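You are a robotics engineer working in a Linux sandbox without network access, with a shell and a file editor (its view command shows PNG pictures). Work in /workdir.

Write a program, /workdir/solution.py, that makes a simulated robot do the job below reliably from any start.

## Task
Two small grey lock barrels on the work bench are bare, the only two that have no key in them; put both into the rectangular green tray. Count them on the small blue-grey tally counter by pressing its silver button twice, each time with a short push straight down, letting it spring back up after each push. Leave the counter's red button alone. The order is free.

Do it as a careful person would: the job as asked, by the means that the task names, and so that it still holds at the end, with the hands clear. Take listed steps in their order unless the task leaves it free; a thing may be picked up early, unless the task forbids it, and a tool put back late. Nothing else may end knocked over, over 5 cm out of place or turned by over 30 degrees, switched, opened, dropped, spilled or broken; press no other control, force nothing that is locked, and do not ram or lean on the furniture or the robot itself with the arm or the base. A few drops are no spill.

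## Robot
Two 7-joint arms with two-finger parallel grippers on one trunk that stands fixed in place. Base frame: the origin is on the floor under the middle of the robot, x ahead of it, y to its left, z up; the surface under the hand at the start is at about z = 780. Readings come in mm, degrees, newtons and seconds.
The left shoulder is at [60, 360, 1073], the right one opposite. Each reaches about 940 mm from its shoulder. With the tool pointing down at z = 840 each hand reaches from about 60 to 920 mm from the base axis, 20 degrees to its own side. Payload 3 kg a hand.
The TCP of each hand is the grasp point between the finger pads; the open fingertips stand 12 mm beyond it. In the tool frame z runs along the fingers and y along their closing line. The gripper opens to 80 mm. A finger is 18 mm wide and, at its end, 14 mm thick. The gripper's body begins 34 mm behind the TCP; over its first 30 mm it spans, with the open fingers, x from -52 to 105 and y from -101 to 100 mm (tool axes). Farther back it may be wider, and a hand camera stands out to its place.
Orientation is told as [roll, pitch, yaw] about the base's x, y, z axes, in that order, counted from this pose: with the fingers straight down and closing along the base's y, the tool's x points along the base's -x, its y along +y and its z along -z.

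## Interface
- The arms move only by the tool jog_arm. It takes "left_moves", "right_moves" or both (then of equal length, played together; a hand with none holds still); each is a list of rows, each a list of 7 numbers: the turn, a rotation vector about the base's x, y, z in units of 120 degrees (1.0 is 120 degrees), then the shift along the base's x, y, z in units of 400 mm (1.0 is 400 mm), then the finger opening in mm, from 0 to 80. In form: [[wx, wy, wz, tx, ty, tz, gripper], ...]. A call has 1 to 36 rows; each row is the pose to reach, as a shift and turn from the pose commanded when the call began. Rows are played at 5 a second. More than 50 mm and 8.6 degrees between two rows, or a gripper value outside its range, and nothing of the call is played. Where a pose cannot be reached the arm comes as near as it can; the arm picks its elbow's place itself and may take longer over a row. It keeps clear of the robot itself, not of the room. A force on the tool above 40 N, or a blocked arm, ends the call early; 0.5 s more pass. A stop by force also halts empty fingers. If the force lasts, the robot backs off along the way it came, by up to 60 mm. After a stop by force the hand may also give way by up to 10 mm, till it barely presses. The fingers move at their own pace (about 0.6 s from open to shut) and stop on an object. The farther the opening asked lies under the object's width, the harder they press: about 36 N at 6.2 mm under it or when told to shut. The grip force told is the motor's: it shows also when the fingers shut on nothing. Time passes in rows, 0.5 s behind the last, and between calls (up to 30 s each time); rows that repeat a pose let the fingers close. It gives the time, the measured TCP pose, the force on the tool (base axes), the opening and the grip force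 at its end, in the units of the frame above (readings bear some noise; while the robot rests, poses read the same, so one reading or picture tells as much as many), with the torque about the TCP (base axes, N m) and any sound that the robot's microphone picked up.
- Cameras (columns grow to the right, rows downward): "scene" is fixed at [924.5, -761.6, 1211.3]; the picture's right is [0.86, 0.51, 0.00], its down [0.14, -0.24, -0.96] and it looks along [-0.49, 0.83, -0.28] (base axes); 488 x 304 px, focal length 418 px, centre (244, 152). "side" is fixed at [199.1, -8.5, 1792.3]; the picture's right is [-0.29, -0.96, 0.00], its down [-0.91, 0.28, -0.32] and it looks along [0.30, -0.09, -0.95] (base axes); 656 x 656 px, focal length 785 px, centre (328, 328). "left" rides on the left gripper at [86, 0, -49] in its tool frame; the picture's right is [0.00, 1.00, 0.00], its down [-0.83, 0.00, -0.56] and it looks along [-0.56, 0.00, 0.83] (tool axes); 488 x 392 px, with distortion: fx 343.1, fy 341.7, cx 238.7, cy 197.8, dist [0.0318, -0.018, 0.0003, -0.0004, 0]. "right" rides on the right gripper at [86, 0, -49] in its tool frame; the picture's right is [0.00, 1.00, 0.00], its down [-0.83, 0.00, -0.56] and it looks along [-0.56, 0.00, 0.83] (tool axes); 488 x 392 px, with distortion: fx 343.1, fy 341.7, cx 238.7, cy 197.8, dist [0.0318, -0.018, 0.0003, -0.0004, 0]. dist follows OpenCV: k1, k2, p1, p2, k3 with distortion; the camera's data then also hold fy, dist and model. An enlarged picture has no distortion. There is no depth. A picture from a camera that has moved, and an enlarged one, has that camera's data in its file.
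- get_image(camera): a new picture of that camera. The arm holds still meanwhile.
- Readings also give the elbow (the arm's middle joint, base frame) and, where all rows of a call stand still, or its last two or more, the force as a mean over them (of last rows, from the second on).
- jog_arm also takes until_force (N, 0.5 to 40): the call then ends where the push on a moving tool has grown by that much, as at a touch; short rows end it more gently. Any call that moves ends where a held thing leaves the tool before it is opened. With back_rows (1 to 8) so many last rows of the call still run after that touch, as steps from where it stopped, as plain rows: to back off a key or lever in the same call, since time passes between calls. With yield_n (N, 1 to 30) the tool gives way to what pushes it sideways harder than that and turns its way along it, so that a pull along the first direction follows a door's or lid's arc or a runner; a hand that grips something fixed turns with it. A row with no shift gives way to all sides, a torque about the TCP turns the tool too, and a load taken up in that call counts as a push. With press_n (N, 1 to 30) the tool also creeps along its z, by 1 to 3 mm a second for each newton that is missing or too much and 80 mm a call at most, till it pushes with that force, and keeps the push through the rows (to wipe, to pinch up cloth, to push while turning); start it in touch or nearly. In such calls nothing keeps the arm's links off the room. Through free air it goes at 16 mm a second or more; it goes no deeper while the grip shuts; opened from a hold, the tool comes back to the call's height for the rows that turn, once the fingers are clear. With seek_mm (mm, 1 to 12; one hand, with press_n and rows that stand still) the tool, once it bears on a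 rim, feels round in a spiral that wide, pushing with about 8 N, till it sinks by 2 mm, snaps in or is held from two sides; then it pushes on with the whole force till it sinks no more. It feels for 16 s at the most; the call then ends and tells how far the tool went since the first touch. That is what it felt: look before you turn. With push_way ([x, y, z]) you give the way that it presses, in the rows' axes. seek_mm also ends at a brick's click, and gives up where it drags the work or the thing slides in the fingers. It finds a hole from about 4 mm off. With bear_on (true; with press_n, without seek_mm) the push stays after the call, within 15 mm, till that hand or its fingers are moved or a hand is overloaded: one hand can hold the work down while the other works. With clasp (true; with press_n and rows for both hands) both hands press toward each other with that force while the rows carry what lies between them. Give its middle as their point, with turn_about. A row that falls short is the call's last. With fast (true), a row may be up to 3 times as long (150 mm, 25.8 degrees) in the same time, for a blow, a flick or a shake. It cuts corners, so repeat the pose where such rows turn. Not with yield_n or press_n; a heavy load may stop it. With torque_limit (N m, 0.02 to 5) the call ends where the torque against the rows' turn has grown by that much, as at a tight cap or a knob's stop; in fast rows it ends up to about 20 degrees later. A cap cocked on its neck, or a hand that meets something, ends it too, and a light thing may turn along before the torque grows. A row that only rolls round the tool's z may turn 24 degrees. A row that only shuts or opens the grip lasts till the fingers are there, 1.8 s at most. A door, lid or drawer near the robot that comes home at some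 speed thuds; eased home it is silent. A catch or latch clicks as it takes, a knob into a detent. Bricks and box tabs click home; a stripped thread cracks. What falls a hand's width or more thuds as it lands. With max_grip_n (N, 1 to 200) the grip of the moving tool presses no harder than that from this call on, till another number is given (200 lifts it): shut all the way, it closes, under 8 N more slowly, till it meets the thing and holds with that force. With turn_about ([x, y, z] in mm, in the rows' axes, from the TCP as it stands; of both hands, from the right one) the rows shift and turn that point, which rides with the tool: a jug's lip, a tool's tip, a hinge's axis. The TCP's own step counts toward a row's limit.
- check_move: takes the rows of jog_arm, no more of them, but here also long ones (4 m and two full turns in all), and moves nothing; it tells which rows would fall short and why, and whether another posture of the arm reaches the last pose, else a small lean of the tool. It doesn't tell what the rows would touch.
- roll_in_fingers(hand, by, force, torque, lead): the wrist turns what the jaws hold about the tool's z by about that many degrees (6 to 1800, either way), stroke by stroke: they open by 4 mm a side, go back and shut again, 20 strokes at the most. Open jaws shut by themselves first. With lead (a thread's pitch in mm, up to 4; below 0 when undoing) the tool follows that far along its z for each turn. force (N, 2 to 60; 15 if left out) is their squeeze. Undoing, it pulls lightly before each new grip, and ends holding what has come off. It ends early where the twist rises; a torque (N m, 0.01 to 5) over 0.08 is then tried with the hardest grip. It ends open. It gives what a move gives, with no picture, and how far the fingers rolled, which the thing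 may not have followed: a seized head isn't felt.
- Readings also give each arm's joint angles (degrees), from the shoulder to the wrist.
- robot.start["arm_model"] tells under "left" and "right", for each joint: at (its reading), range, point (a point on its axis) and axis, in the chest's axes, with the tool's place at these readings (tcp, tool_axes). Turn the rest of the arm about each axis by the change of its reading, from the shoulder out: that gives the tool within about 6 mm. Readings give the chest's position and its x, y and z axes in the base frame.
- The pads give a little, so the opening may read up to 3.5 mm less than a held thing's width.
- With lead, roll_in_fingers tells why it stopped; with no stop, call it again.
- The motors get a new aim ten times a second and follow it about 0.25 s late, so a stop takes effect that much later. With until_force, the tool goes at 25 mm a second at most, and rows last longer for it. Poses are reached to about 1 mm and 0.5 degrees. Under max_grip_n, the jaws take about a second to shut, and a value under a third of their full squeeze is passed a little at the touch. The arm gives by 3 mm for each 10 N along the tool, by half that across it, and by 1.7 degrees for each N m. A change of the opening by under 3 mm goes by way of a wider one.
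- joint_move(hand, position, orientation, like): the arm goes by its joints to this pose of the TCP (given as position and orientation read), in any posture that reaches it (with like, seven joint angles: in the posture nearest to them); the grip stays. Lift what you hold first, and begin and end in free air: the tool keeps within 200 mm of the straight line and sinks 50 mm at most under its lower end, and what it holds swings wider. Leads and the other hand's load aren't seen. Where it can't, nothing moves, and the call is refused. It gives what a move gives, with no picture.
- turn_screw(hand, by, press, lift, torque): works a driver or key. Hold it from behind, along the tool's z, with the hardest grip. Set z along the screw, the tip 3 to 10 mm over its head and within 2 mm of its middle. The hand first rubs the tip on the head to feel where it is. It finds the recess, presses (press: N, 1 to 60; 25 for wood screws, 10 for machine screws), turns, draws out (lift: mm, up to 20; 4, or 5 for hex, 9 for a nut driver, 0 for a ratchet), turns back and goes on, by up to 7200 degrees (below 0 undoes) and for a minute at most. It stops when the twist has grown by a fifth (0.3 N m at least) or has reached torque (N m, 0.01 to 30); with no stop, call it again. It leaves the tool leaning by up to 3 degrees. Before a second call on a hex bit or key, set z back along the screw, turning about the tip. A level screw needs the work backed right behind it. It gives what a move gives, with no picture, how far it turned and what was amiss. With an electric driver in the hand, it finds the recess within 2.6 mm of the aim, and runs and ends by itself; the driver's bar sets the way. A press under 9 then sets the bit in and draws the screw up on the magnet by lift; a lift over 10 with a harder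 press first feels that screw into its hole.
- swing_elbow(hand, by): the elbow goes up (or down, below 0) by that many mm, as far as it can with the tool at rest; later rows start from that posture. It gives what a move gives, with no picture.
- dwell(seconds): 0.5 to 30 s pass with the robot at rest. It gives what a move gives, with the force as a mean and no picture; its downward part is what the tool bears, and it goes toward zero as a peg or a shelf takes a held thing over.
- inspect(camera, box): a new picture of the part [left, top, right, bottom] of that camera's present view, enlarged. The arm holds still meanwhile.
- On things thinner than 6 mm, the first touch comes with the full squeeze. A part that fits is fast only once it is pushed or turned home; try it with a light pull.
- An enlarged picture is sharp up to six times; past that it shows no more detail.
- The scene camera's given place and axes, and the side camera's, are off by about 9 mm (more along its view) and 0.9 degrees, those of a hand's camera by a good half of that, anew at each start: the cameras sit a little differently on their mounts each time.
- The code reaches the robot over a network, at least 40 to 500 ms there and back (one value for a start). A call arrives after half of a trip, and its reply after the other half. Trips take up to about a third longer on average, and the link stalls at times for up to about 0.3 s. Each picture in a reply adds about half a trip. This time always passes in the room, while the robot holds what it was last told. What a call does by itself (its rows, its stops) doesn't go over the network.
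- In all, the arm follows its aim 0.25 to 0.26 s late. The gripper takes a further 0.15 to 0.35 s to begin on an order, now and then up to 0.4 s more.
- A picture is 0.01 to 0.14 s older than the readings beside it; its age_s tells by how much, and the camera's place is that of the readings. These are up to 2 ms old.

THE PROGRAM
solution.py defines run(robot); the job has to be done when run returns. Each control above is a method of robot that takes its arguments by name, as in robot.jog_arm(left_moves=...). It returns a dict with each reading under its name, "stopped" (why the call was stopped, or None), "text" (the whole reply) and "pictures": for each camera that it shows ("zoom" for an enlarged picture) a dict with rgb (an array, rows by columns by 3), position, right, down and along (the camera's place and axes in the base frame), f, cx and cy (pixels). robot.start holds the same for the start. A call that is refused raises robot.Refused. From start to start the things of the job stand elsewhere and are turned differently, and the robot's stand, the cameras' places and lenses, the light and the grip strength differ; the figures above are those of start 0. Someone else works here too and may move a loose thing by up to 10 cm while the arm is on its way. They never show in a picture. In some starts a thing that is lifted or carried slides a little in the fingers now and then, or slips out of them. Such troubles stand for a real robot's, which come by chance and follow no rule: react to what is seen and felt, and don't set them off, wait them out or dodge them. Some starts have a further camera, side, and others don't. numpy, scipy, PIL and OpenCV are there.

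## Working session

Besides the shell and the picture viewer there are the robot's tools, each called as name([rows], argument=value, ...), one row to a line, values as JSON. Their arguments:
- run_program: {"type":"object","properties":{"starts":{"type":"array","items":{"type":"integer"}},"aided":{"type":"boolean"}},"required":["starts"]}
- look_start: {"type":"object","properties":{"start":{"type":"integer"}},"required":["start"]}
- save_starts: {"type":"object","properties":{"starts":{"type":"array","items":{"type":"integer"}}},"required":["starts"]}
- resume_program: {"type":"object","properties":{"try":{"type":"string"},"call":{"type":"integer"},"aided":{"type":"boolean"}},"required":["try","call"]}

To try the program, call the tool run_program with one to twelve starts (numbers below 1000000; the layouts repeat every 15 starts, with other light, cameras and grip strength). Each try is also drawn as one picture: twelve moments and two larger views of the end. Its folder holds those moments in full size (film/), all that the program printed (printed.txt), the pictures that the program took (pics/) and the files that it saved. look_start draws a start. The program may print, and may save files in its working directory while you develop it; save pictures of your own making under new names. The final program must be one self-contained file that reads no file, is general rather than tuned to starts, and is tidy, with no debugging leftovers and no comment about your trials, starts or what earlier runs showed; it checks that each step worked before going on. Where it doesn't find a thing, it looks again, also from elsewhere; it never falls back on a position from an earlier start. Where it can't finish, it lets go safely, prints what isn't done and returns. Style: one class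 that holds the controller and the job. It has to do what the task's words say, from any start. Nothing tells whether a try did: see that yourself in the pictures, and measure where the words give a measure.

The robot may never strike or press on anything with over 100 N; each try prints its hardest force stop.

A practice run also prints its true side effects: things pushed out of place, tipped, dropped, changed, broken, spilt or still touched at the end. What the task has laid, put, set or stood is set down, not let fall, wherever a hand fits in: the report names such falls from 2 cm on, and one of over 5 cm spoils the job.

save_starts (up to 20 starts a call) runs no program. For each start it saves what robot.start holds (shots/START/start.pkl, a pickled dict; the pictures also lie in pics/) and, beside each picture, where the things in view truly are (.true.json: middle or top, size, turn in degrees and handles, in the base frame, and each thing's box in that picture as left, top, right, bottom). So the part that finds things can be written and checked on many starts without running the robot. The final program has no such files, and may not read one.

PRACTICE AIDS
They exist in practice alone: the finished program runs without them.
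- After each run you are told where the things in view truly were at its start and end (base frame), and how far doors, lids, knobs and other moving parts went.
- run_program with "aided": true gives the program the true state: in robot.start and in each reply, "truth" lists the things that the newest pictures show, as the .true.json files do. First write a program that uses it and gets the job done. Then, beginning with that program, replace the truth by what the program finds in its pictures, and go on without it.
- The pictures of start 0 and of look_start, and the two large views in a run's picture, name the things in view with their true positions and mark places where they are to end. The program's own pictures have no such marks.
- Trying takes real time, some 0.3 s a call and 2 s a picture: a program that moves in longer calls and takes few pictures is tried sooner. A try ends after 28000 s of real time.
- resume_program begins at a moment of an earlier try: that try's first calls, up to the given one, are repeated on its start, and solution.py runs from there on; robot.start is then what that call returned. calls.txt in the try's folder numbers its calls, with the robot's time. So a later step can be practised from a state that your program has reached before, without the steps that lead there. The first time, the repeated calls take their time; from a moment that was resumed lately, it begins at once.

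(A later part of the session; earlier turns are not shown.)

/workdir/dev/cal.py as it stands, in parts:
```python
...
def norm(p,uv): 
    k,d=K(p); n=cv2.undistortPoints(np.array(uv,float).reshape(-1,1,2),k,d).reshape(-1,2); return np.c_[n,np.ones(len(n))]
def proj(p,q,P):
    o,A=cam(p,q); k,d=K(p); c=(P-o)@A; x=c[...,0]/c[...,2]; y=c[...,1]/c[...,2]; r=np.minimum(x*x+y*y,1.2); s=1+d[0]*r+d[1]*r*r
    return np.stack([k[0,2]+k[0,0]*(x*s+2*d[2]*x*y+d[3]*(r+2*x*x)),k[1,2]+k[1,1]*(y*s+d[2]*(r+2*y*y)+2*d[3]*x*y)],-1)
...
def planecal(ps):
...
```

View /workdir/dev/a.png

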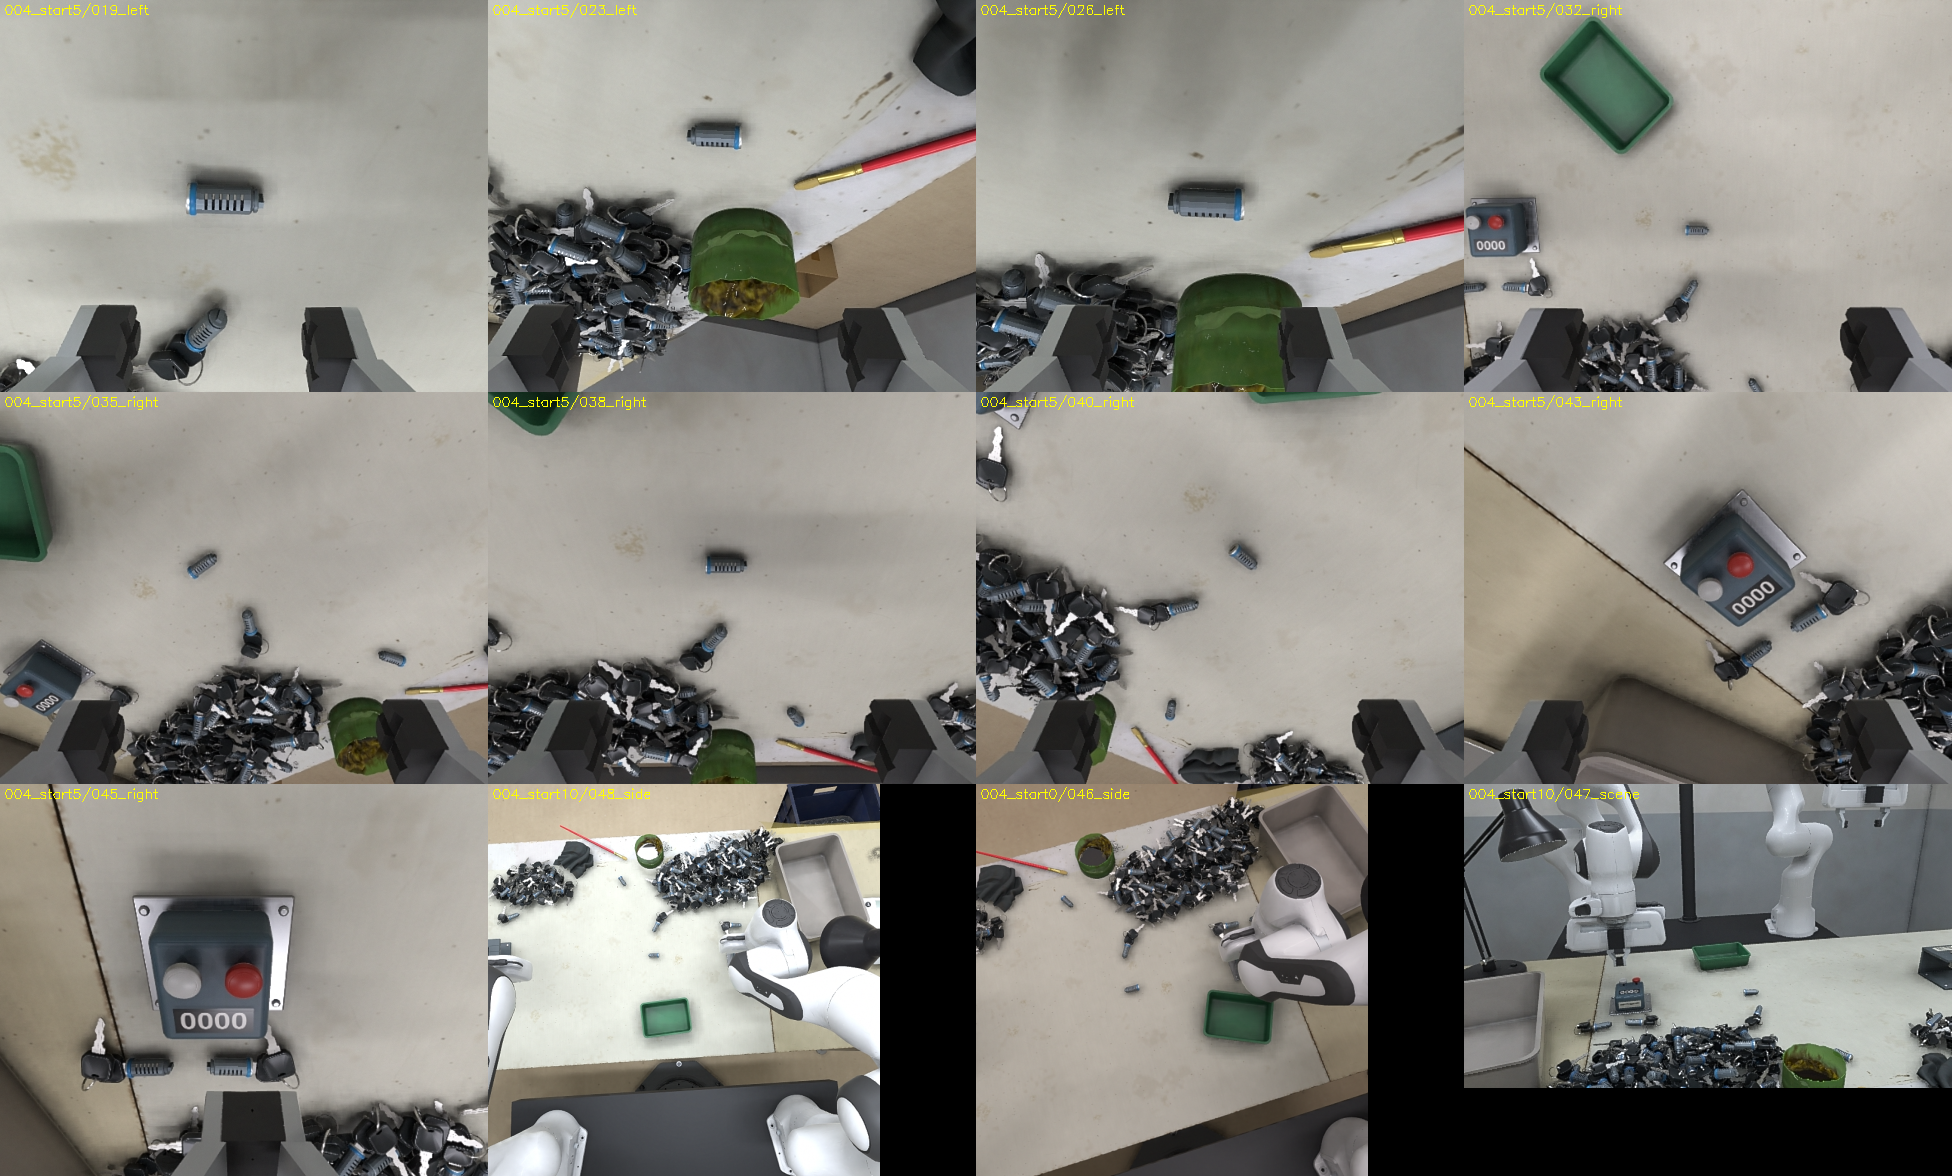

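```bash
cd /workdir; cat > dev/feat.py <<'E'
import sys; sys.path.insert(0,'dev')
from cal import *
rows=[]
for f in ['004_start0','004_start6','004_start9','004_start10','004_start3']:
    L=pickle.load(open(f'runs/{f}/log.pkl','rb')); T=L[0][1]['truth']
    ps=[l['pictures']['left'] for t,l in L if t=='survey' and 'left' in l['pictures']]
    q=planecal(ps[:4])[0]
    bs=sorted([np.array(x['centre']) for x in T if x['name']=='lock barrel'],key=lambda c:c[0])
    hi=[l['pictures']['left'] for t,l in L if t in('high','low')]
    tiles=[]
    for p,c in [(ps[0],bs[0]+[60,-15,0]),(ps[4],bs[1]+[0,-45,0]),(hi[1],bs[0]+[45,-15,0]),(hi[2],bs[1]+[0,-45,0])]:
        X,Y=np.meshgrid(np.arange(-90,90,.75),np.arange(-60,60,.75),indexing='ij'); P=np.dstack([X+c[0],Y+c[1],0*X+787]); uv=proj(p,q,P).astype(np.float32)
        r=p['rgb'].astype(np.float32); g=r.mean(2); w=np.median(r[(g>np.percentile(g,55))&(g<np.percentile(g,90))],0)
        o=cv2.remap(r/w.astype(np.float32),uv[...,0],uv[...,1],cv2.INTER_LINEAR)
        b=(o[...,2]-o[...,0])
        tiles+= [np.clip(o[...,::-1]*190,0,255).astype(np.uint8), cv2.applyColorMap(np.clip(b/.2*255,0,255).astype(np.uint8),cv2.COLORMAP_JET),cv2.applyColorMap(np.clip(o.mean(2)*255,0,255).astype(np.uint8),cv2.COLORMAP_JET)]
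    rows.append(np.hstack(tiles))
cv2.imwrite('dev/a.png',np.vstack(rows))
E
python3 dev/feat.py
```

```text
(no output)
```

View /workdir/dev/a.png

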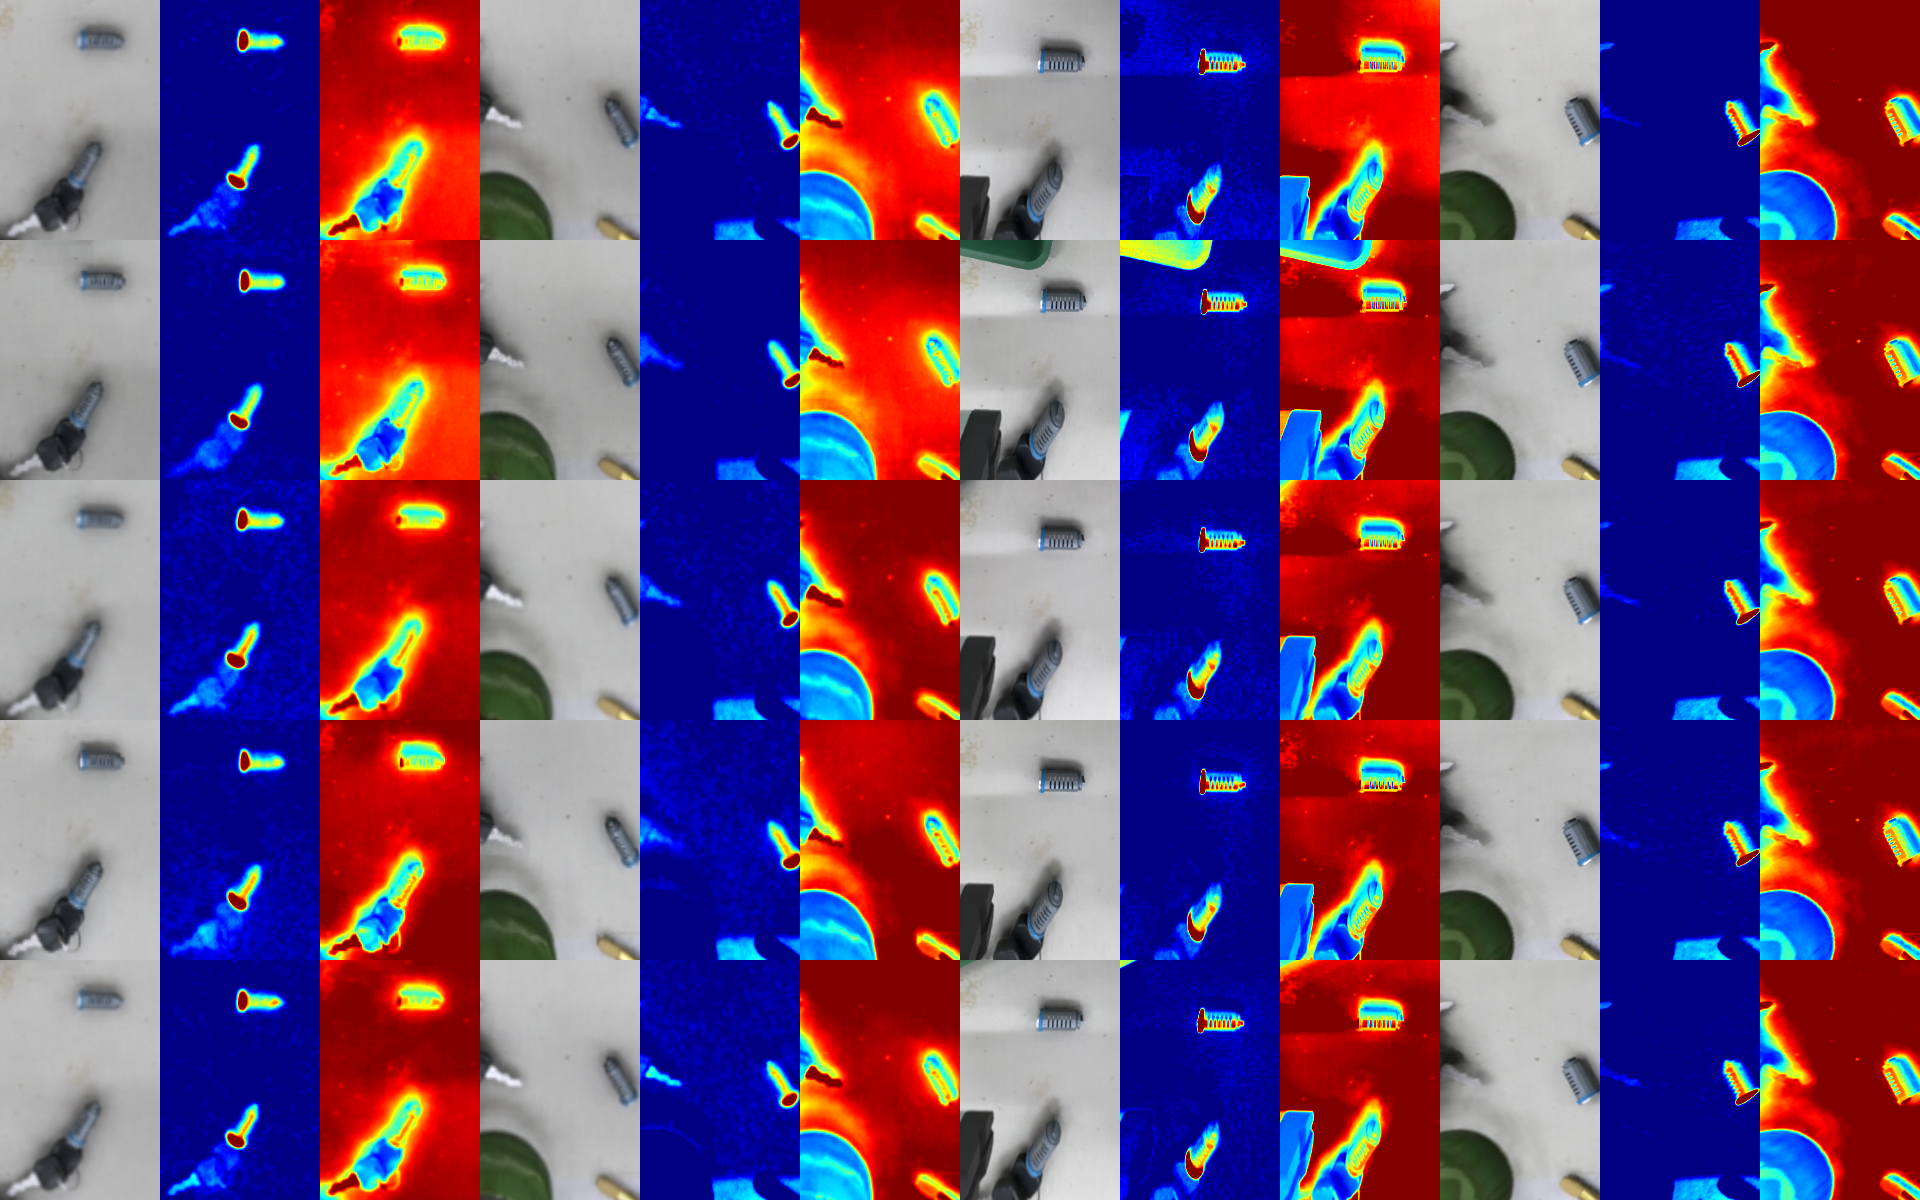

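```bash
cd /workdir; cat > main.py <<'E'
"""Put the two bare lock barrels into the green tray and count them on the tally counter.

Lengths are in mm and angles in degrees, in the robot's base frame. A pose is
[x, y, z, roll, pitch, yaw] of a hand's TCP. Everything is found with the hand
cameras, each of which is first calibrated on the specks of the bench top.
"""

import itertools
from types import SimpleNamespace

import cv2
import numpy as np
from scipy import ndimage
from scipy.optimize import least_squares
from scipy.spatial.transform import Rotation

# The robot.
SIDE = {"left": 1, "right": -1}
SHOULDER = np.array([60.0, 360.0, 1073.0])
ARM_LENGTH, WRIST_OFFSET, HAND_LENGTH = 713.0, 88.0, 207.0
YAW_RANGE = {"left": (-175, 65), "right": (-65, 175)}
TOOL_DOWN = np.diag([-1.0, 1.0, -1.0])
CAMERA_PLACE = np.array([86.0, 0.0, -49.0])
CAMERA_AXIS = np.array([-0.56, 0.0, 0.83])
TIP, FINGER_WIDTH, FINGER_THICKNESS, BODY_START = 12.0, 18.0, 14.0, 34.0
MAX_ROWS = 36

# The things of the job.
BENCH_HEIGHT = 780.0
BARREL_COUNT = 2
BARREL_LENGTH, BARREL_WIDTH = 33.0, 14.0
TRAY_SIZE, TRAY_FLOOR_SIZE = np.array([140.0, 100.0]), np.array([118.0, 78.0])
TRAY_HEIGHT, TRAY_FLOOR_HEIGHT = 35.0, 4.0
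BUTTON_HEIGHT, BUTTON_DOME, BUTTON_STROKE = 50.0, 3.5, 6.0

# Heights of the TCP over the bench, and ways to look at it.
CARRY_HEIGHT, HOVER_HEIGHT, TRAVEL_HEIGHT, PARK_HEIGHT = 59.0, 85.0, 125.0, 570.0
CALIBRATION_VIEWS = [((480, 0), 480, 25, 0), ((580, 0), 380, 0, -40),
                     ((560, 0), 300, -8, 0), ((580, 0), 380, 0, 40)]
SEARCH_PLACES = [(450, 0), (720, 50), (480, -230), (700, -200), (480, 260), (720, 320), (480, 500)]
MAP_CELL = 4.0
ATTEMPTS = 10


class BarrelJob:
    """The controller and the job. A step that goes wrong raises RuntimeError."""

    def __init__(self, robot):
        self.robot = robot
        self.reading = robot.start
        self.hand = None
        self.pose = {hand: self.measured_pose(hand, 0.0) for hand in SIDE}
        self.opening = {hand: 80.0 for hand in SIDE}
        self.mount = {hand: np.zeros(6) for hand in SIDE}
        self.calibrated = set()
        self.bench = BENCH_HEIGHT
        self.views = []
        self.leads = []
        self.tray = None
        self.grasp = None
        self.failed_grasps = []
        self.stored = 0
        self.counted = 0

    # ------------------------------------------------------------------ the job

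    def run(self):
        try:
            self.work_with("left")
            self.fill_tray()
            self.count_barrels()
            self.fill_tray()
        except (RuntimeError, self.robot.Refused) as trouble:
            print(f"Giving up: {trouble}")
        try:
            self.set_down()
            self.withdraw()
        except (RuntimeError, self.robot.Refused) as trouble:
            print(f"Could not clear the hand: {trouble}")
        done = self.stored == self.counted == BARREL_COUNT
        print(f"{'Done' if done else 'Not done'}: {self.stored} of {BARREL_COUNT} barrels "
              f"in the tray, {self.counted} of {BARREL_COUNT} counted.")

    def fill_tray(self):
        """Fetch barrels until all of them are seen in the tray."""
        for _ in range(ATTEMPTS):
            try:
                if not self.holding():
                    self.check_tray()
                    if self.stored >= BARREL_COUNT:
                        return
                    self.pick_barrel()
                self.place_barrel()
            except RuntimeError as trouble:
                print(f"Trying again: {trouble}")
        raise RuntimeError("the barrels are not all in the tray")

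    def check_tray(self):
        """Find the tray and the barrels in it, with a second look if one seems to be missing."""
        expected = self.stored + (self.grasp is not None)
        for turn in (0, 50, -50):
            view = self.find_tray(turn)
            self.tray.contents = [b for b in self.barrels_in(view) if self.in_tray(b.centre)]
            if len(self.tray.contents) >= expected:
                break
        self.stored = len(self.tray.contents)
        self.grasp = None

    def pick_barrel(self):
        barrel, views = self.find_loose_barrel()
        grasp = self.plan_grasp(barrel, views)
        self.work_with(grasp.hand)
        self.travel(self.at_height(grasp.pose, HOVER_HEIGHT), grasp.opening)
        seen = self.nearest(self.barrels_in(self.look()), barrel.centre, 10)
        if seen is None or abs(self.wrap(seen.yaw - barrel.yaw)) > 20:
            raise RuntimeError("the barrel no longer lies as it did")
        grasp.pose[:2] += (seen.centre - barrel.centre)[:2]

        self.move(self.shifted(grasp.pose, 45), step=25)
        gap = self.feel_down(grasp.pose)
        if gap > 5:
            self.failed_grasps.append(grasp.pose)
            raise RuntimeError(f"the hand met something {gap:.0f} mm above the barrel's place")
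        self.move(self.shifted(self.pose[self.hand], 1))
        width = self.grip(0)
        if abs(width - grasp.width) > 5:
            self.failed_grasps.append(grasp.pose)
            self.grip(grasp.opening)
            raise RuntimeError(f"the fingers shut to {width:.0f} mm, which is not the barrel")
        self.grasp = grasp
        self.leads.pop(0)

    def place_barrel(self):
        self.carry(self.at_height(self.pose[self.hand], CARRY_HEIGHT + self.grasp.hang))
        spot = self.plan_spot()
        for pose in self.plan_route(spot):
            self.carry(pose)
        if not self.tray_unmoved(self.look()):
            self.find_tray()
            raise RuntimeError("the tray has been moved")
        gap = self.feel_down(spot)
        self.confirm_hold()
        if gap > 16 + self.grasp.hang:
            self.find_tray()
            raise RuntimeError(f"the hand met something {gap:.0f} mm above the tray's floor")
        self.grip(self.grasp.width + 7)

    def count_barrels(self):
        """Press the silver button once for each barrel, checking that every press counts."""
        counter = self.find_counter()
        self.work_with("left" if counter.silver[1] > 0 else "right")
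        depth = BUTTON_STROKE + 1
        top = None
        for _ in range(BARREL_COUNT + 4):
            if top is None:
                top, counter = self.locate_button(counter)
                self.travel(self.shifted(top, 40), 0)
                before = self.look()
            self.move(self.shifted(top, 6))
            clicked = self.push(6 + depth)
            self.move(self.shifted(top, 40))
            after = self.look()
            if clicked or self.display_changed(before, after, counter):
                self.counted += 1
            else:
                print("Trying again: the press did not count")
                depth += 1.5
                top = None
            if self.counted == BARREL_COUNT:
                return
            before = after
        raise RuntimeError("the counter does not count")

    def set_down(self):
        """Put a barrel that is still held back where it was picked up."""
        if self.holding():
            self.travel(self.at_height(self.grasp.pose, CARRY_HEIGHT))
            self.feel_down(self.grasp.pose)
            self.grip(self.grasp.opening)

    # ---------------------------------------------------------------- searching

    def work_with(self, hand):
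        """Park the other hand, bring this one over the bench and calibrate its camera."""
        if hand == self.hand:
            return
        if self.hand is not None:
            self.withdraw()
        self.hand = "right" if hand == "left" else "left"
        self.move(self.at_height(self.pose[self.hand], PARK_HEIGHT))
        self.move([400, 400 * SIDE[self.hand], self.bench + PARK_HEIGHT, 0, 0, 0])
        self.hand = hand
        self.move([450, 100 * SIDE[hand], self.pose[hand][2], 0, 0, 0], 80)
        if hand not in self.calibrated:
            views = [self.look_at(*view) for view in CALIBRATION_VIEWS]
            self.calibrate(views)
            self.calibrated.add(hand)

    def find_tray(self, turn=0):
        """Get the whole tray into a close picture and return that picture."""
        known = [self.tray] if self.tray else filter(None, map(self.tray_in, self.views))
        places = [tray.centre for tray in known][:1]
        for tray in self.search(self.tray_in, places, 280, turn):
            for _ in range(3):
                if tray.whole and tray.range < 380:
                    tray.contents = self.carried_along(self.tray, tray)
                    self.tray = tray
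                    return self.views[-1]
                tray = self.tray_in(self.look_at(tray.centre, 320, 10, turn=turn))
                if tray is None:
                    break
        raise RuntimeError("the green tray is not to be seen")

    def find_loose_barrel(self):
        """A bare barrel outside the tray, and two close pictures that both show it."""
        def loose(view):
            return [b for b in self.barrels_in(view) if not self.in_tray(b.centre)]

        def examine(place):
            first = self.look_at(place, 320, turn=30)
            barrel = self.nearest(loose(first), place, 170)
            second = self.look_at(barrel.centre if barrel else place, 320, turn=-30)
            barrel = self.nearest(loose(second), place, 170) or barrel
            if barrel is None:
                return None
            views = [first, second]
            if not all(self.nearest(loose(view), barrel.centre, 8) for view in views):
                views = [self.look_at(barrel.centre, 280, turn=turn) for turn in (-55, 0, 55)]
                seen = [self.nearest(loose(view), barrel.centre, 15) for view in views]
                seen = [b for b in seen if b]
                if not seen:
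                    return None
                barrel = max(seen, key=lambda b: b.score)
            self.leads = [barrel.centre] + [p for p in self.leads[1:]
                                            if np.linalg.norm(p - barrel.centre) > 15]
            return barrel, views

        def note(barrels):
            for barrel in sorted(barrels, key=lambda b: -b.score):
                if all(np.linalg.norm(barrel.centre - lead) > 15 for lead in self.leads):
                    self.leads.append(barrel.centre)

        earlier = [b for view in self.views for b in loose(view)] if not self.stored else []
        for barrels in itertools.chain([earlier], self.search(loose)):
            note(barrels)
            while self.leads:
                found = examine(self.leads[0])
                if found:
                    return found
                self.leads.pop(0)
        raise RuntimeError("no bare barrel is to be seen")

    def find_counter(self):
        earlier = filter(None, map(self.counter_in, reversed(self.views)))
        for counter in itertools.chain(earlier, self.search(self.counter_in)):
            return counter
        raise RuntimeError("the counter is not to be seen")

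    def locate_button(self, guess):
        """The pose that just touches the silver button, from two close views of the counter."""
        for turn in (0, 25, -25):
            aside = self.counter_in(self.look_at(guess.silver, 230, -15, turn=turn))
            if aside is None:
                continue
            self.travel([*aside.silver[:2] + [25, 0], aside.silver[2] + 85, 0, 0, 0], 0)
            above = self.counter_in(self.look())
            if above is None:
                continue
            silver, miss = self.intersect([aside.silver_ray, above.silver_ray])
            red, _ = self.intersect([aside.red_ray, above.red_ray])
            if miss < 3 and abs(silver[2] - red[2]) < 4:
                away = (silver - red)[:2] / np.linalg.norm((silver - red)[:2])
                height = (silver[2] + red[2]) / 2 + BUTTON_DOME + TIP
                above.silver, above.red = silver, red
                return np.array([*silver[:2] + 3 * away, height, 0, 0, 0]), above
        raise RuntimeError("the silver button cannot be made out")

    def search(self, finder, first_places=(), first_distance=None, first_turn=0):
        """Yield what the finder makes out at the given places, then all over the bench."""
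        looks = [(place, first_distance, first_turn) for place in first_places]
        looks += [(place, 450, 0) for place in first_places]
        looks += [(place, 430, turn) for turn in (0, 45, -45) for place in SEARCH_PLACES]
        for place, distance, turn in looks:
            found = finder(self.look_at(place, distance, 10, turn=turn))
            if found:
                yield found

    # ----------------------------------------------------------------- planning

    def plan_grasp(self, barrel, views):
        """The reachable grasp, across the barrel or end to end, that best clears its neighbours."""
        heights = self.height_map(views, barrel.centre[:2] - 160, barrel.centre[:2] + 160, barrel)
        ways = [(skew, BARREL_WIDTH, 30, 20, abs(skew) / 10) for skew in (0, -15, 15)]
        ways.append((90, BARREL_LENGTH, 48, 32, 3))
        grasps = []
        for hand, (skew, width, opening, max_pitch, cost) in itertools.product(SIDE, ways):
            low, high = YAW_RANGE[hand]
            yaws = np.arange(low + (barrel.yaw + skew - low) % 180, high, 180)
            for yaw, pitch in itertools.product(yaws, range(-max_pitch, max_pitch + 1, 4)):
                pose = self.grasp_pose(barrel, pitch, yaw)
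                points = self.hand_points([pose], opening)
                if not self.in_reach(hand, pose) or points.body[:, 2].min() < self.bench + 6:
                    continue
                failures = sum(np.linalg.norm(pose - failed) < 18 for failed in self.failed_grasps)
                total = (cost + abs(pitch) / 8 + abs(yaw) / 90 + 20 * (hand != self.hand)
                         + 15 * failures + self.intrusion(heights, points.fingers, 0)
                         + self.intrusion(heights, points.body, 8))
                hang = BARREL_LENGTH / 2 * abs(np.sin(np.radians(pitch))) * (width == BARREL_WIDTH)
                grasps.append(SimpleNamespace(hand=hand, pose=pose, width=width, opening=opening,
                                              hang=hang, cost=total))
        if not grasps:
            raise RuntimeError("the barrel is out of reach")
        return min(grasps, key=lambda grasp: grasp.cost)

    def grasp_pose(self, barrel, pitch, yaw):
        """The pose whose fingertips touch the bench with the barrel between the pads."""
        axes = self.axes([0, 0, 0, 0, pitch, yaw])
        position = barrel.centre - axes @ [-0.12 * pitch, 0, TIP - 4]
        height = self.bench - TIP * axes[2, 2] + FINGER_WIDTH / 2 * abs(axes[2, 0])
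        return np.array([*position[:2], height, 0, pitch, yaw])

    def plan_spot(self):
        """The pose that lays the barrel in the tray, clear of its walls and of the other barrel."""
        reach = self.grasp.width / 2 + 4 + FINGER_THICKNESS + 4
        outline = self.grid(np.linspace(-reach, reach, 15), [-FINGER_WIDTH / 2, 0, FINGER_WIDTH / 2])
        if self.grasp.width == BARREL_WIDTH:
            outline = np.vstack([outline, self.grid([-7, 7], [-BARREL_LENGTH / 2, BARREL_LENGTH / 2])])
        low, high = YAW_RANGE[self.hand]
        yaws = np.arange(low + (self.tray.yaw + 90 - low) % 180, high, 180)
        yaw = min(yaws, key=lambda yaw: abs(yaw - self.pose[self.hand][5]))
        spots = []
        for offset in self.grid(np.arange(-36, 37, 3), np.arange(-24, 25, 3)):
            room = (TRAY_FLOOR_SIZE / 2 - abs(outline + offset)).min()
            points = self.placed(outline + offset, self.tray.centre, self.tray.yaw)
            for other in self.tray.contents:
                room = min(room, self.distance_to_axis(other, points).min() - 3)
            centre = self.placed(offset, self.tray.centre, self.tray.yaw)
            pose = np.array([*centre[:2], self.bench + TRAY_FLOOR_HEIGHT + TIP, 0, 0, yaw])
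            if self.in_reach(self.hand, pose):
                leave_room = 0 if self.tray.contents else abs(offset) @ [0.01, 0.03]
                spots.append((min(room, 12 if self.tray.contents else 9) + leave_room, pose))
        if not spots:
            raise RuntimeError("the tray is out of reach")
        return max(spots, key=lambda spot: spot[0])[1]

    def plan_route(self, spot):
        """Poses that carry the barrel low, over bare bench where it can, to above the spot."""
        start = self.pose[self.hand]
        goal = self.at_height(spot, CARRY_HEIGHT + self.grasp.hang)
        corners = np.array([start[:2], goal[:2]])
        heights = self.height_map(self.views[-14:], corners.min(0) - 260, corners.max(0) + 260)
        routes = []
        for dx, dy, lift in itertools.product((0, -60, 60), (0, -60, 60, -120, 120), (0, 30, 60)):
            begin, end = self.shifted(start, lift), self.shifted(goal, lift)
            via = (begin + end) / 2 + [dx, dy, 0, 0, 0, 0]
            via[2] = max(begin[2], end[2])
            poses = np.vstack([np.linspace(begin, via, 20), np.linspace(via, end, 20)])
            if not all(self.in_reach(self.hand, pose, 3) for pose in poses):
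                continue
            points = self.hand_points(poses, self.grasp.width)
            clutter = np.mean(self.height_at(heights, points.fingers) > 0)
            cost = (np.hypot(dx, dy) / 60 + lift / 3 + 40 * clutter
                    + self.intrusion(heights, points.fingers, 8)
                    + self.intrusion(heights, points.body, 0) / 2)
            routes.append((cost, [begin, via, end, goal]))
        if not routes:
            raise RuntimeError("there is no way to the tray within reach")
        return min(routes, key=lambda route: route[0])[1]

    def hand_points(self, poses, opening):
        """Points on the fingertips and on the hand's underside at these poses."""
        def slab(xs, ys, z):
            flat = self.grid(xs, ys)
            return np.c_[flat, np.full(len(flat), z)]

        pads = opening / 2 + np.array([0, 0.5, 1]) * FINGER_THICKNESS
        fingers = slab(np.linspace(-0.5, 0.5, 3) * FINGER_WIDTH, np.r_[-pads, pads], TIP)
        body = np.vstack([slab([-10, 10], [-pads[2] - 12, pads[2] + 12], -TIP - 6),
                          slab([-24, 0, 24], np.linspace(-101, 101, 21), -BODY_START),
                          slab([-52, -38, 75, 90, 105], [-20, 0, 20], -BODY_START)])
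        return SimpleNamespace(**{
            name: np.vstack([pose[:3] + part @ self.axes(pose).T for pose in poses])
            for name, part in (("fingers", fingers), ("body", body))})

    def height_map(self, views, low, high, without=None):
        """How high things may stand in an area: up to where some view sees the bench past them."""
        xs, ys = (np.arange(a, b, MAP_CELL) for a, b in zip(low, high))
        cells = self.grid(xs, ys)
        heights = np.zeros(len(cells))
        covered = np.arange(len(cells))
        for level in np.arange(0, 120, 5):
            points = np.c_[cells[covered], np.full(len(covered), self.bench + level)]
            free = np.zeros(len(covered), bool)
            for view in views:
                passable = view.bare | view.green if level >= TRAY_HEIGHT else view.bare
                free |= self.sample(view, passable, points) > 0.5
            covered = covered[~free]
            heights[covered] = level + 5
        if without is not None:
            heights[self.distance_to_axis(without, cells) < BARREL_WIDTH] = 0
        return SimpleNamespace(low=low, cells=ndimage.maximum_filter(heights.reshape(len(xs), -1), 3))

    @staticmethod
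    def height_at(heights, points):
        index = (points[:, :2] - heights.low) / MAP_CELL
        return ndimage.map_coordinates(heights.cells, index.T, order=0, mode="nearest")

    def intrusion(self, heights, points, margin):
        """A cost for how far, and how many, points come within the margin of a thing's top."""
        tops = self.height_at(heights, points)
        depth = np.clip(tops + margin - (points[:, 2] - self.bench), 0, 30) * (tops > 0)
        return depth.max() / 2 + 4 * depth.mean()

    def in_reach(self, hand, pose, slack=0):
        along = self.axes(pose)[:, 2]
        span = pose[:3] - HAND_LENGTH * along - SHOULDER * [1, SIDE[hand], 1]
        axial = span @ along
        radial = np.linalg.norm(span - axial * along) - WRIST_OFFSET
        return np.hypot(axial, radial) < ARM_LENGTH + slack

    # --------------------------------------------------------------- perception

    def barrels_in(self, view):
        """Bare barrels in a picture: a blue ring, a blue-grey body behind it, no key before it."""
        if view.barrels is None:
            count, _, _, middles = cv2.connectedComponentsWithStats(view.ring.astype(np.uint8))
            rings = self.on_plane(view, middles[1:count], self.bench + BARREL_WIDTH / 2)
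            found = filter(None, (self.fit_barrel(view, ring) for ring in rings))
            view.barrels = []
            for barrel in sorted(found, key=lambda b: -b.score):
                if not self.nearest(view.barrels, barrel.centre, 10):
                    view.barrels.append(barrel)
        return view.barrels

    def fit_barrel(self, view, ring):
        """Fit a barrel's outline behind a blue spot; its yaw points from the ring to the stub."""
        around = self.placed(self.circle(24), ring, 0)
        if np.mean(self.sample(view, view.dark, around) < 0.5) < 0.45:
            return None
        inside = self.grid(np.linspace(-14, 13, 10), np.linspace(-5.5, 5.5, 5))
        outside = np.vstack([self.grid(np.linspace(-14, 14, 8), [-11, -9, 9, 11]),
                             self.grid([-20, -18, 18, 20], [-5, 0, 5])])

        def best_of(fits):
            def level(points):
                spots = self.placed(points, np.c_[fits[:, :2], np.full(len(fits), ring[2])][:, None],
                                    fits[:, 2:])
                return self.sample(view, view.steel, spots).mean(1)
            scores = np.nan_to_num(level(inside) - level(outside), nan=-1)
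            return fits[scores.argmax()], scores.max()

        yaws = np.arange(0, 360, 10)
        fit, score = best_of(np.c_[self.placed([12, 0], ring, yaws)[:, :2], yaws])
        steps = np.array(list(itertools.product((-2, -1, 0, 1, 2), repeat=3))) * [1, 1, 3]
        for scale in (1.5, 0.7, 0.3):
            fit, score = best_of(fit + scale * steps)
        centre = np.array([*fit[:2], ring[2]])
        keyway = self.placed(self.grid(np.linspace(-36, -25, 6), np.linspace(-7, 7, 5)), centre, fit[2])
        key = np.mean(~(self.sample(view, view.dark, keyway) < 0.5))
        if score < 0.45 or key > 0.3 or np.linalg.norm(centre - view.position) > 650:
            return None
        return SimpleNamespace(centre=centre, yaw=fit[2], score=score - key)

    def tray_in(self, view):
        """The green tray in a picture; only where it is 'whole' are its place and yaw exact."""
        contours, _ = cv2.findContours(view.green.astype(np.uint8), cv2.RETR_EXTERNAL,
                                       cv2.CHAIN_APPROX_SIMPLE)
        if not contours:
            return None
        pixels = max(contours, key=cv2.contourArea)[:, 0]
        rim = self.on_plane(view, pixels, self.bench + TRAY_HEIGHT)
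        middle, size, yaw = cv2.minAreaRect(rim[:, :2].astype(np.float32))
        if size[0] < size[1]:
            size, yaw = size[::-1], yaw + 90
        excess = size - TRAY_SIZE
        if size[1] < 20 or excess.max() > 50:
            return None
        whole = (pixels.min() > 1 and (pixels.max(0) < [view.green.shape[1] - 2, view.rows - 2]).all()
                 and excess.min() > -8 and excess.max() < 20)
        centre = np.array([*middle, self.bench])
        if whole:
            # The walls that face the camera widen the outline, so the far rims give the place.
            far = np.sign(self.placed((centre - view.position)[:2], np.zeros(3), -yaw)[:2])
            centre = self.placed(far * excess / 2, centre, yaw)
        return SimpleNamespace(centre=centre, yaw=yaw, whole=whole,
                               range=np.linalg.norm(centre - view.position))

    def tray_unmoved(self, view):
        """Whether the part of the tray that a close picture shows is where it should be."""
        flat = self.grid(np.arange(-110, 111, 3), np.arange(-90, 91, 3))
        beyond = (abs(flat) - TRAY_SIZE / 2).max(1)
        points = self.placed(flat, self.tray.centre + [0, 0, TRAY_HEIGHT], self.tray.yaw)
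        green = self.sample(view, view.green, points)
        rim = green[(beyond > -14) & (beyond < -5) & ~np.isnan(green)]
        around = green[(beyond > 7) & (beyond < 25) & ~np.isnan(green)]
        return len(rim) > 20 and rim.mean() > 0.85 and around.sum() <= 0.12 * len(around)

    def in_tray(self, point):
        offset = self.placed((point - self.tray.centre)[:2], np.zeros(3), -self.tray.yaw)[:2]
        return (abs(offset) < TRAY_SIZE / 2 - 8).all()

    def carried_along(self, old, new):
        """Where the barrels of a tray lie if they have moved with it."""
        if old is None:
            return []
        turn = self.wrap(2 * (new.yaw - old.yaw)) / 2
        return [SimpleNamespace(centre=self.placed((b.centre - old.centre)[:2], new.centre, turn),
                                yaw=b.yaw + turn) for b in old.contents]

    def counter_in(self, view):
        """The counter's buttons in a picture: a red disc on blue-grey and a bright disc beside it."""
        count, _, stats, middles = cv2.connectedComponentsWithStats(view.red.astype(np.uint8))
        reds = self.on_plane(view, middles[1:count], self.bench + BUTTON_HEIGHT)
        for red, area in zip(reds, stats[1:, cv2.CC_STAT_AREA]):
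            scale = np.linalg.norm(red - view.position) / view.lens[0, 0]
            housing = self.sample(view, view.steel, self.placed(self.circle(13), red, 0))
            if not 10 < 2 * np.sqrt(area / np.pi) * scale < 24 or np.mean(housing > 0.5) < 0.4:
                continue
            spots = self.placed(np.vstack([self.circle(r, 90) for r in range(23, 37, 2)]), red, 0)
            disc = np.vstack([self.circle(2.5, 6), self.circle(6, 14)])
            inner, outer = (self.sample(view, view.bright, self.placed(points, spots[:, None], 0))
                            for points in (disc, self.circle(11.5)))
            low, high = np.percentile(outer, 65, axis=1), np.percentile(inner, 15, axis=1)
            best = np.nan_to_num(high - low, nan=-1).argmax()
            if not high[best] - low[best] > 0.1:
                continue
            silver = spots[best]
            disc = self.grid(*[np.arange(-10, 10.1, 0.5)] * 2)
            disc = disc[np.linalg.norm(disc, axis=1) <= 10]
            for _ in range(3):
                points = self.placed(disc, silver, 0)
                lit = self.sample(view, view.bright, points) > (low[best] + high[best]) / 2
                silver = points[lit].mean(0)
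            origin, _ = self.camera(view)
            return SimpleNamespace(red=red, silver=silver, red_ray=(origin, red),
                                   silver_ray=(origin, silver))
        return None

    def display_changed(self, before, after, counter):
        """Whether the counter's top, where its digits are, differs between two pictures."""
        line = counter.red - counter.silver
        flat = self.grid(np.arange(-24, 24, 0.4), np.arange(-30, 30, 0.4))
        points = self.placed(flat, (counter.red + counter.silver) / 2 - [0, 0, 6],
                             np.degrees(np.arctan2(line[1], line[0])))
        old, new = (np.nan_to_num(self.sample(view, view.bright, points)).reshape(120, -1)
                    for view in (before, after))
        old, new = (ndimage.gaussian_filter(patch, 1.5) for patch in (old, new))
        core = (slice(4, -4),) * 2
        change = min(ndimage.uniform_filter(abs(old - np.roll(new, shift, (0, 1))), 15)[core].max()
                     for shift in itertools.product(range(-3, 4), repeat=2))
        return change > 0.1

    # ------------------------------------------------------------------ cameras

    def look_at(self, place, distance, pitch=0, yaw=None, turn=0):
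        """Take a picture of a place, by default looking outward from the middle of the bench."""
        target = np.array([*place, self.bench][:3], float)
        if yaw is None:
            yaw = np.clip(np.degrees(np.arctan2(target[1], target[0] - 250)), -50, 50)
            yaw = np.clip(yaw + turn, *YAW_RANGE[self.hand])
        for lean in range(0, 50, 8):
            pose = np.array([0, 0, 0, 0, pitch - lean, yaw], float)
            pose[:3] = target - self.axes(pose) @ (distance * CAMERA_AXIS + CAMERA_PLACE)
            pose[2] = max(pose[2], self.bench + TRAVEL_HEIGHT)
            if self.in_reach(self.hand, pose, -10):
                break
        self.travel(pose)
        self.views.append(self.look())
        return self.views[-1]

    def look(self):
        """Take a picture with the working hand and sort its pixels by colour."""
        return self.make_view(self.robot.get_image(camera=self.hand)["pictures"][self.hand])

    def make_view(self, picture):
        left, _, right = np.linalg.svd(np.c_[picture["right"], picture["down"], picture["along"]])
        lens = np.array([[picture["f"], 0, picture["cx"]],
                         [0, picture.get("fy", picture["f"]), picture["cy"]], [0, 0, 1]])
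        view = SimpleNamespace(hand=self.hand, position=np.array(picture["position"]),
                               axes=left @ right, lens=lens, barrels=None,
                               distortion=np.array(picture.get("dist", np.zeros(5)), float))
        # The fingers fill the bottom of the picture.
        tip = np.array([FINGER_WIDTH / 2, 0, TIP]) - CAMERA_PLACE
        slope = np.cross(CAMERA_AXIS, tip)[1] / (CAMERA_AXIS @ tip)
        view.rows = int(lens[1, 2] + lens[1, 1] * (abs(slope) - 0.1))

        rgb = cv2.GaussianBlur(picture["rgb"].astype(np.float32), (0, 0), 0.6)
        pale = rgb[:view.rows].reshape(-1, 3)
        pale = pale[np.argsort(pale.min(1))[int(0.7 * len(pale)):int(0.95 * len(pale))]]
        neutral = pale[pale.min(1) > 0.7 * pale.max(1)]
        white = np.median(neutral, axis=0) if len(neutral) > 2000 else np.full(3, 170.0)
        r, g, b = np.moveaxis(rgb / white, 2, 0)
        view.bright = (r + g + b) / 3
        level = view.bright + 0.05
        blueness = (b - np.maximum(r, g)) / level
        view.steel = np.clip((np.minimum((b - r) / level, 0.1 + 3 * blueness) - 0.04) / 0.08, 0, 1)
        view.ring = (blueness > 0.12) & (b - r > 0.2)
        view.green = ndimage.binary_opening((g > 1.25 * r) & (g > 1.12 * b) & (b > 0.95 * r)
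                                            & (g > 0.1), iterations=2, border_value=1)
        view.red = ndimage.binary_fill_holes((r > 1.5 * g) & (r > 1.5 * b) & (r > 0.3))
        view.dark = (view.bright < 0.42) & (g < 1.2 * r)
        bare = ((view.bright > 0.55) & (abs(2 * g - r - b) < 0.25 * level)
                & (b - r < 0.1 * level) & (r - b < 0.55 * level))
        view.bare = ndimage.binary_opening(bare, iterations=2, border_value=1)
        return view

    def calibrate(self, views):
        """Find how the camera sits on its mount by making the views agree on the bench's specks."""
        xs, ys = np.arange(330.0, 900), np.arange(-330.0, 330)
        plane = self.placed(self.grid(xs, ys), [0, 0, self.bench], 0).reshape(len(xs), len(ys), 3)
        textures, usable = [], []
        for view in views:
            flat = np.nan_to_num(self.sample(view, view.bright, plane)).astype(np.float32)
            textures.append(cv2.GaussianBlur(flat, (0, 0), 1) - cv2.GaussianBlur(flat, (0, 0), 4))
            clear = ndimage.minimum_filter(flat > 0.62, 35, mode="constant")
            usable.append(np.pad(clear[36:-36, 36:-36], 36).astype(np.uint8))
        pairs = []
        for i, j in itertools.combinations(range(len(views)), 2):
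            matches = self.match_specks(textures[i], textures[j], usable[i] & usable[j])
            if len(matches):
                pairs.append([(views[k], self.project(views[k], self.placed(spots, plane[0, 0], 0)))
                              for k, spots in ((i, matches[:, 0]), (j, matches[:, 1]))])

        def misfit(guess):
            self.mount[self.hand] = guess[:6]
            gaps = [(self.on_plane(*one, guess[6]) - self.on_plane(*two, guess[6]))[:, :2].ravel()
                    for one, two in pairs]
            return np.concatenate([*gaps, guess[:3] / 8, guess[3:6] / 0.8, (guess[6:] - self.bench) / 2])

        guess = np.r_[np.zeros(6), self.bench]
        for loss in ("soft_l1", "cauchy"):
            guess = least_squares(misfit, guess, loss=loss).x
        self.mount[self.hand] = guess[:6]
        if not self.calibrated:
            self.bench = guess[6]

    @staticmethod
    def match_specks(first, second, mask, half=13, reach=22):
        """Pairs of (row, column) at which two pictures of the bench show the same speck."""
        corners = cv2.goodFeaturesToTrack(first, 60, 0.01, 15, mask=mask, blockSize=7)
        matches = []
        for col, row in [] if corners is None else corners[:, 0].astype(int):
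            patch, area = (image[row - size:row + size + 1, col - size:col + size + 1]
                           for image, size in ((first, half), (second, half + reach)))
            scores = cv2.matchTemplate(area, patch, cv2.TM_CCOEFF_NORMED)
            _, peak, _, (u, v) = cv2.minMaxLoc(scores)
            if peak > 0.7 and 0 < min(u, v) and max(u, v) < 2 * reach:
                fine = [(a - b) / (2 * (a + b - 2 * peak) - 1e-9)
                        for a, b in (scores[[v - 1, v + 1], u], scores[v, [u - 1, u + 1]])]
                matches.append([(row, col), (row + v - reach + fine[0], col + u - reach + fine[1])])
        return np.array(matches, float)

    def camera(self, view):
        mount = self.mount[view.hand]
        turn = Rotation.from_rotvec(mount[3:], degrees=True).as_matrix()
        return view.position + view.axes @ mount[:3], view.axes @ turn

    def project(self, view, points):
        origin, axes = self.camera(view)
        local = (points - origin) @ axes
        flat = local[..., :2] / np.maximum(local[..., 2:], 1)
        square = np.minimum((flat ** 2).sum(-1, keepdims=True), 1.2)
        flat = flat * (1 + view.distortion[0] * square + view.distortion[1] * square ** 2)
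        return flat * view.lens.diagonal()[:2] + view.lens[:2, 2]

    def sample(self, view, image, points):
        """The image's values at points of the room; NaN where the picture does not show them."""
        pixels = np.moveaxis(self.project(view, points), -1, 0)[::-1]
        return ndimage.map_coordinates(image[:view.rows], pixels, np.float32, order=1, cval=np.nan)

    def on_plane(self, view, pixels, height):
        """The points at a height that these pixels show."""
        if not len(pixels):
            return np.zeros((0, 3))
        origin, axes = self.camera(view)
        flat = cv2.undistortPoints(np.array(pixels, float)[:, None], view.lens,
                                   view.distortion * [1, 1, 0, 0, 0])[:, 0]
        rays = np.c_[flat, np.ones(len(flat))] @ axes.T
        return origin + rays * (height - origin[2]) / np.minimum(rays[:, 2:], -0.01)

    # ------------------------------------------------------------------- motion

    def jog(self, poses, opening=None, **options):
        """Play poses as the rows of one call and return why it stopped, if it did."""
        start = self.pose[self.hand]
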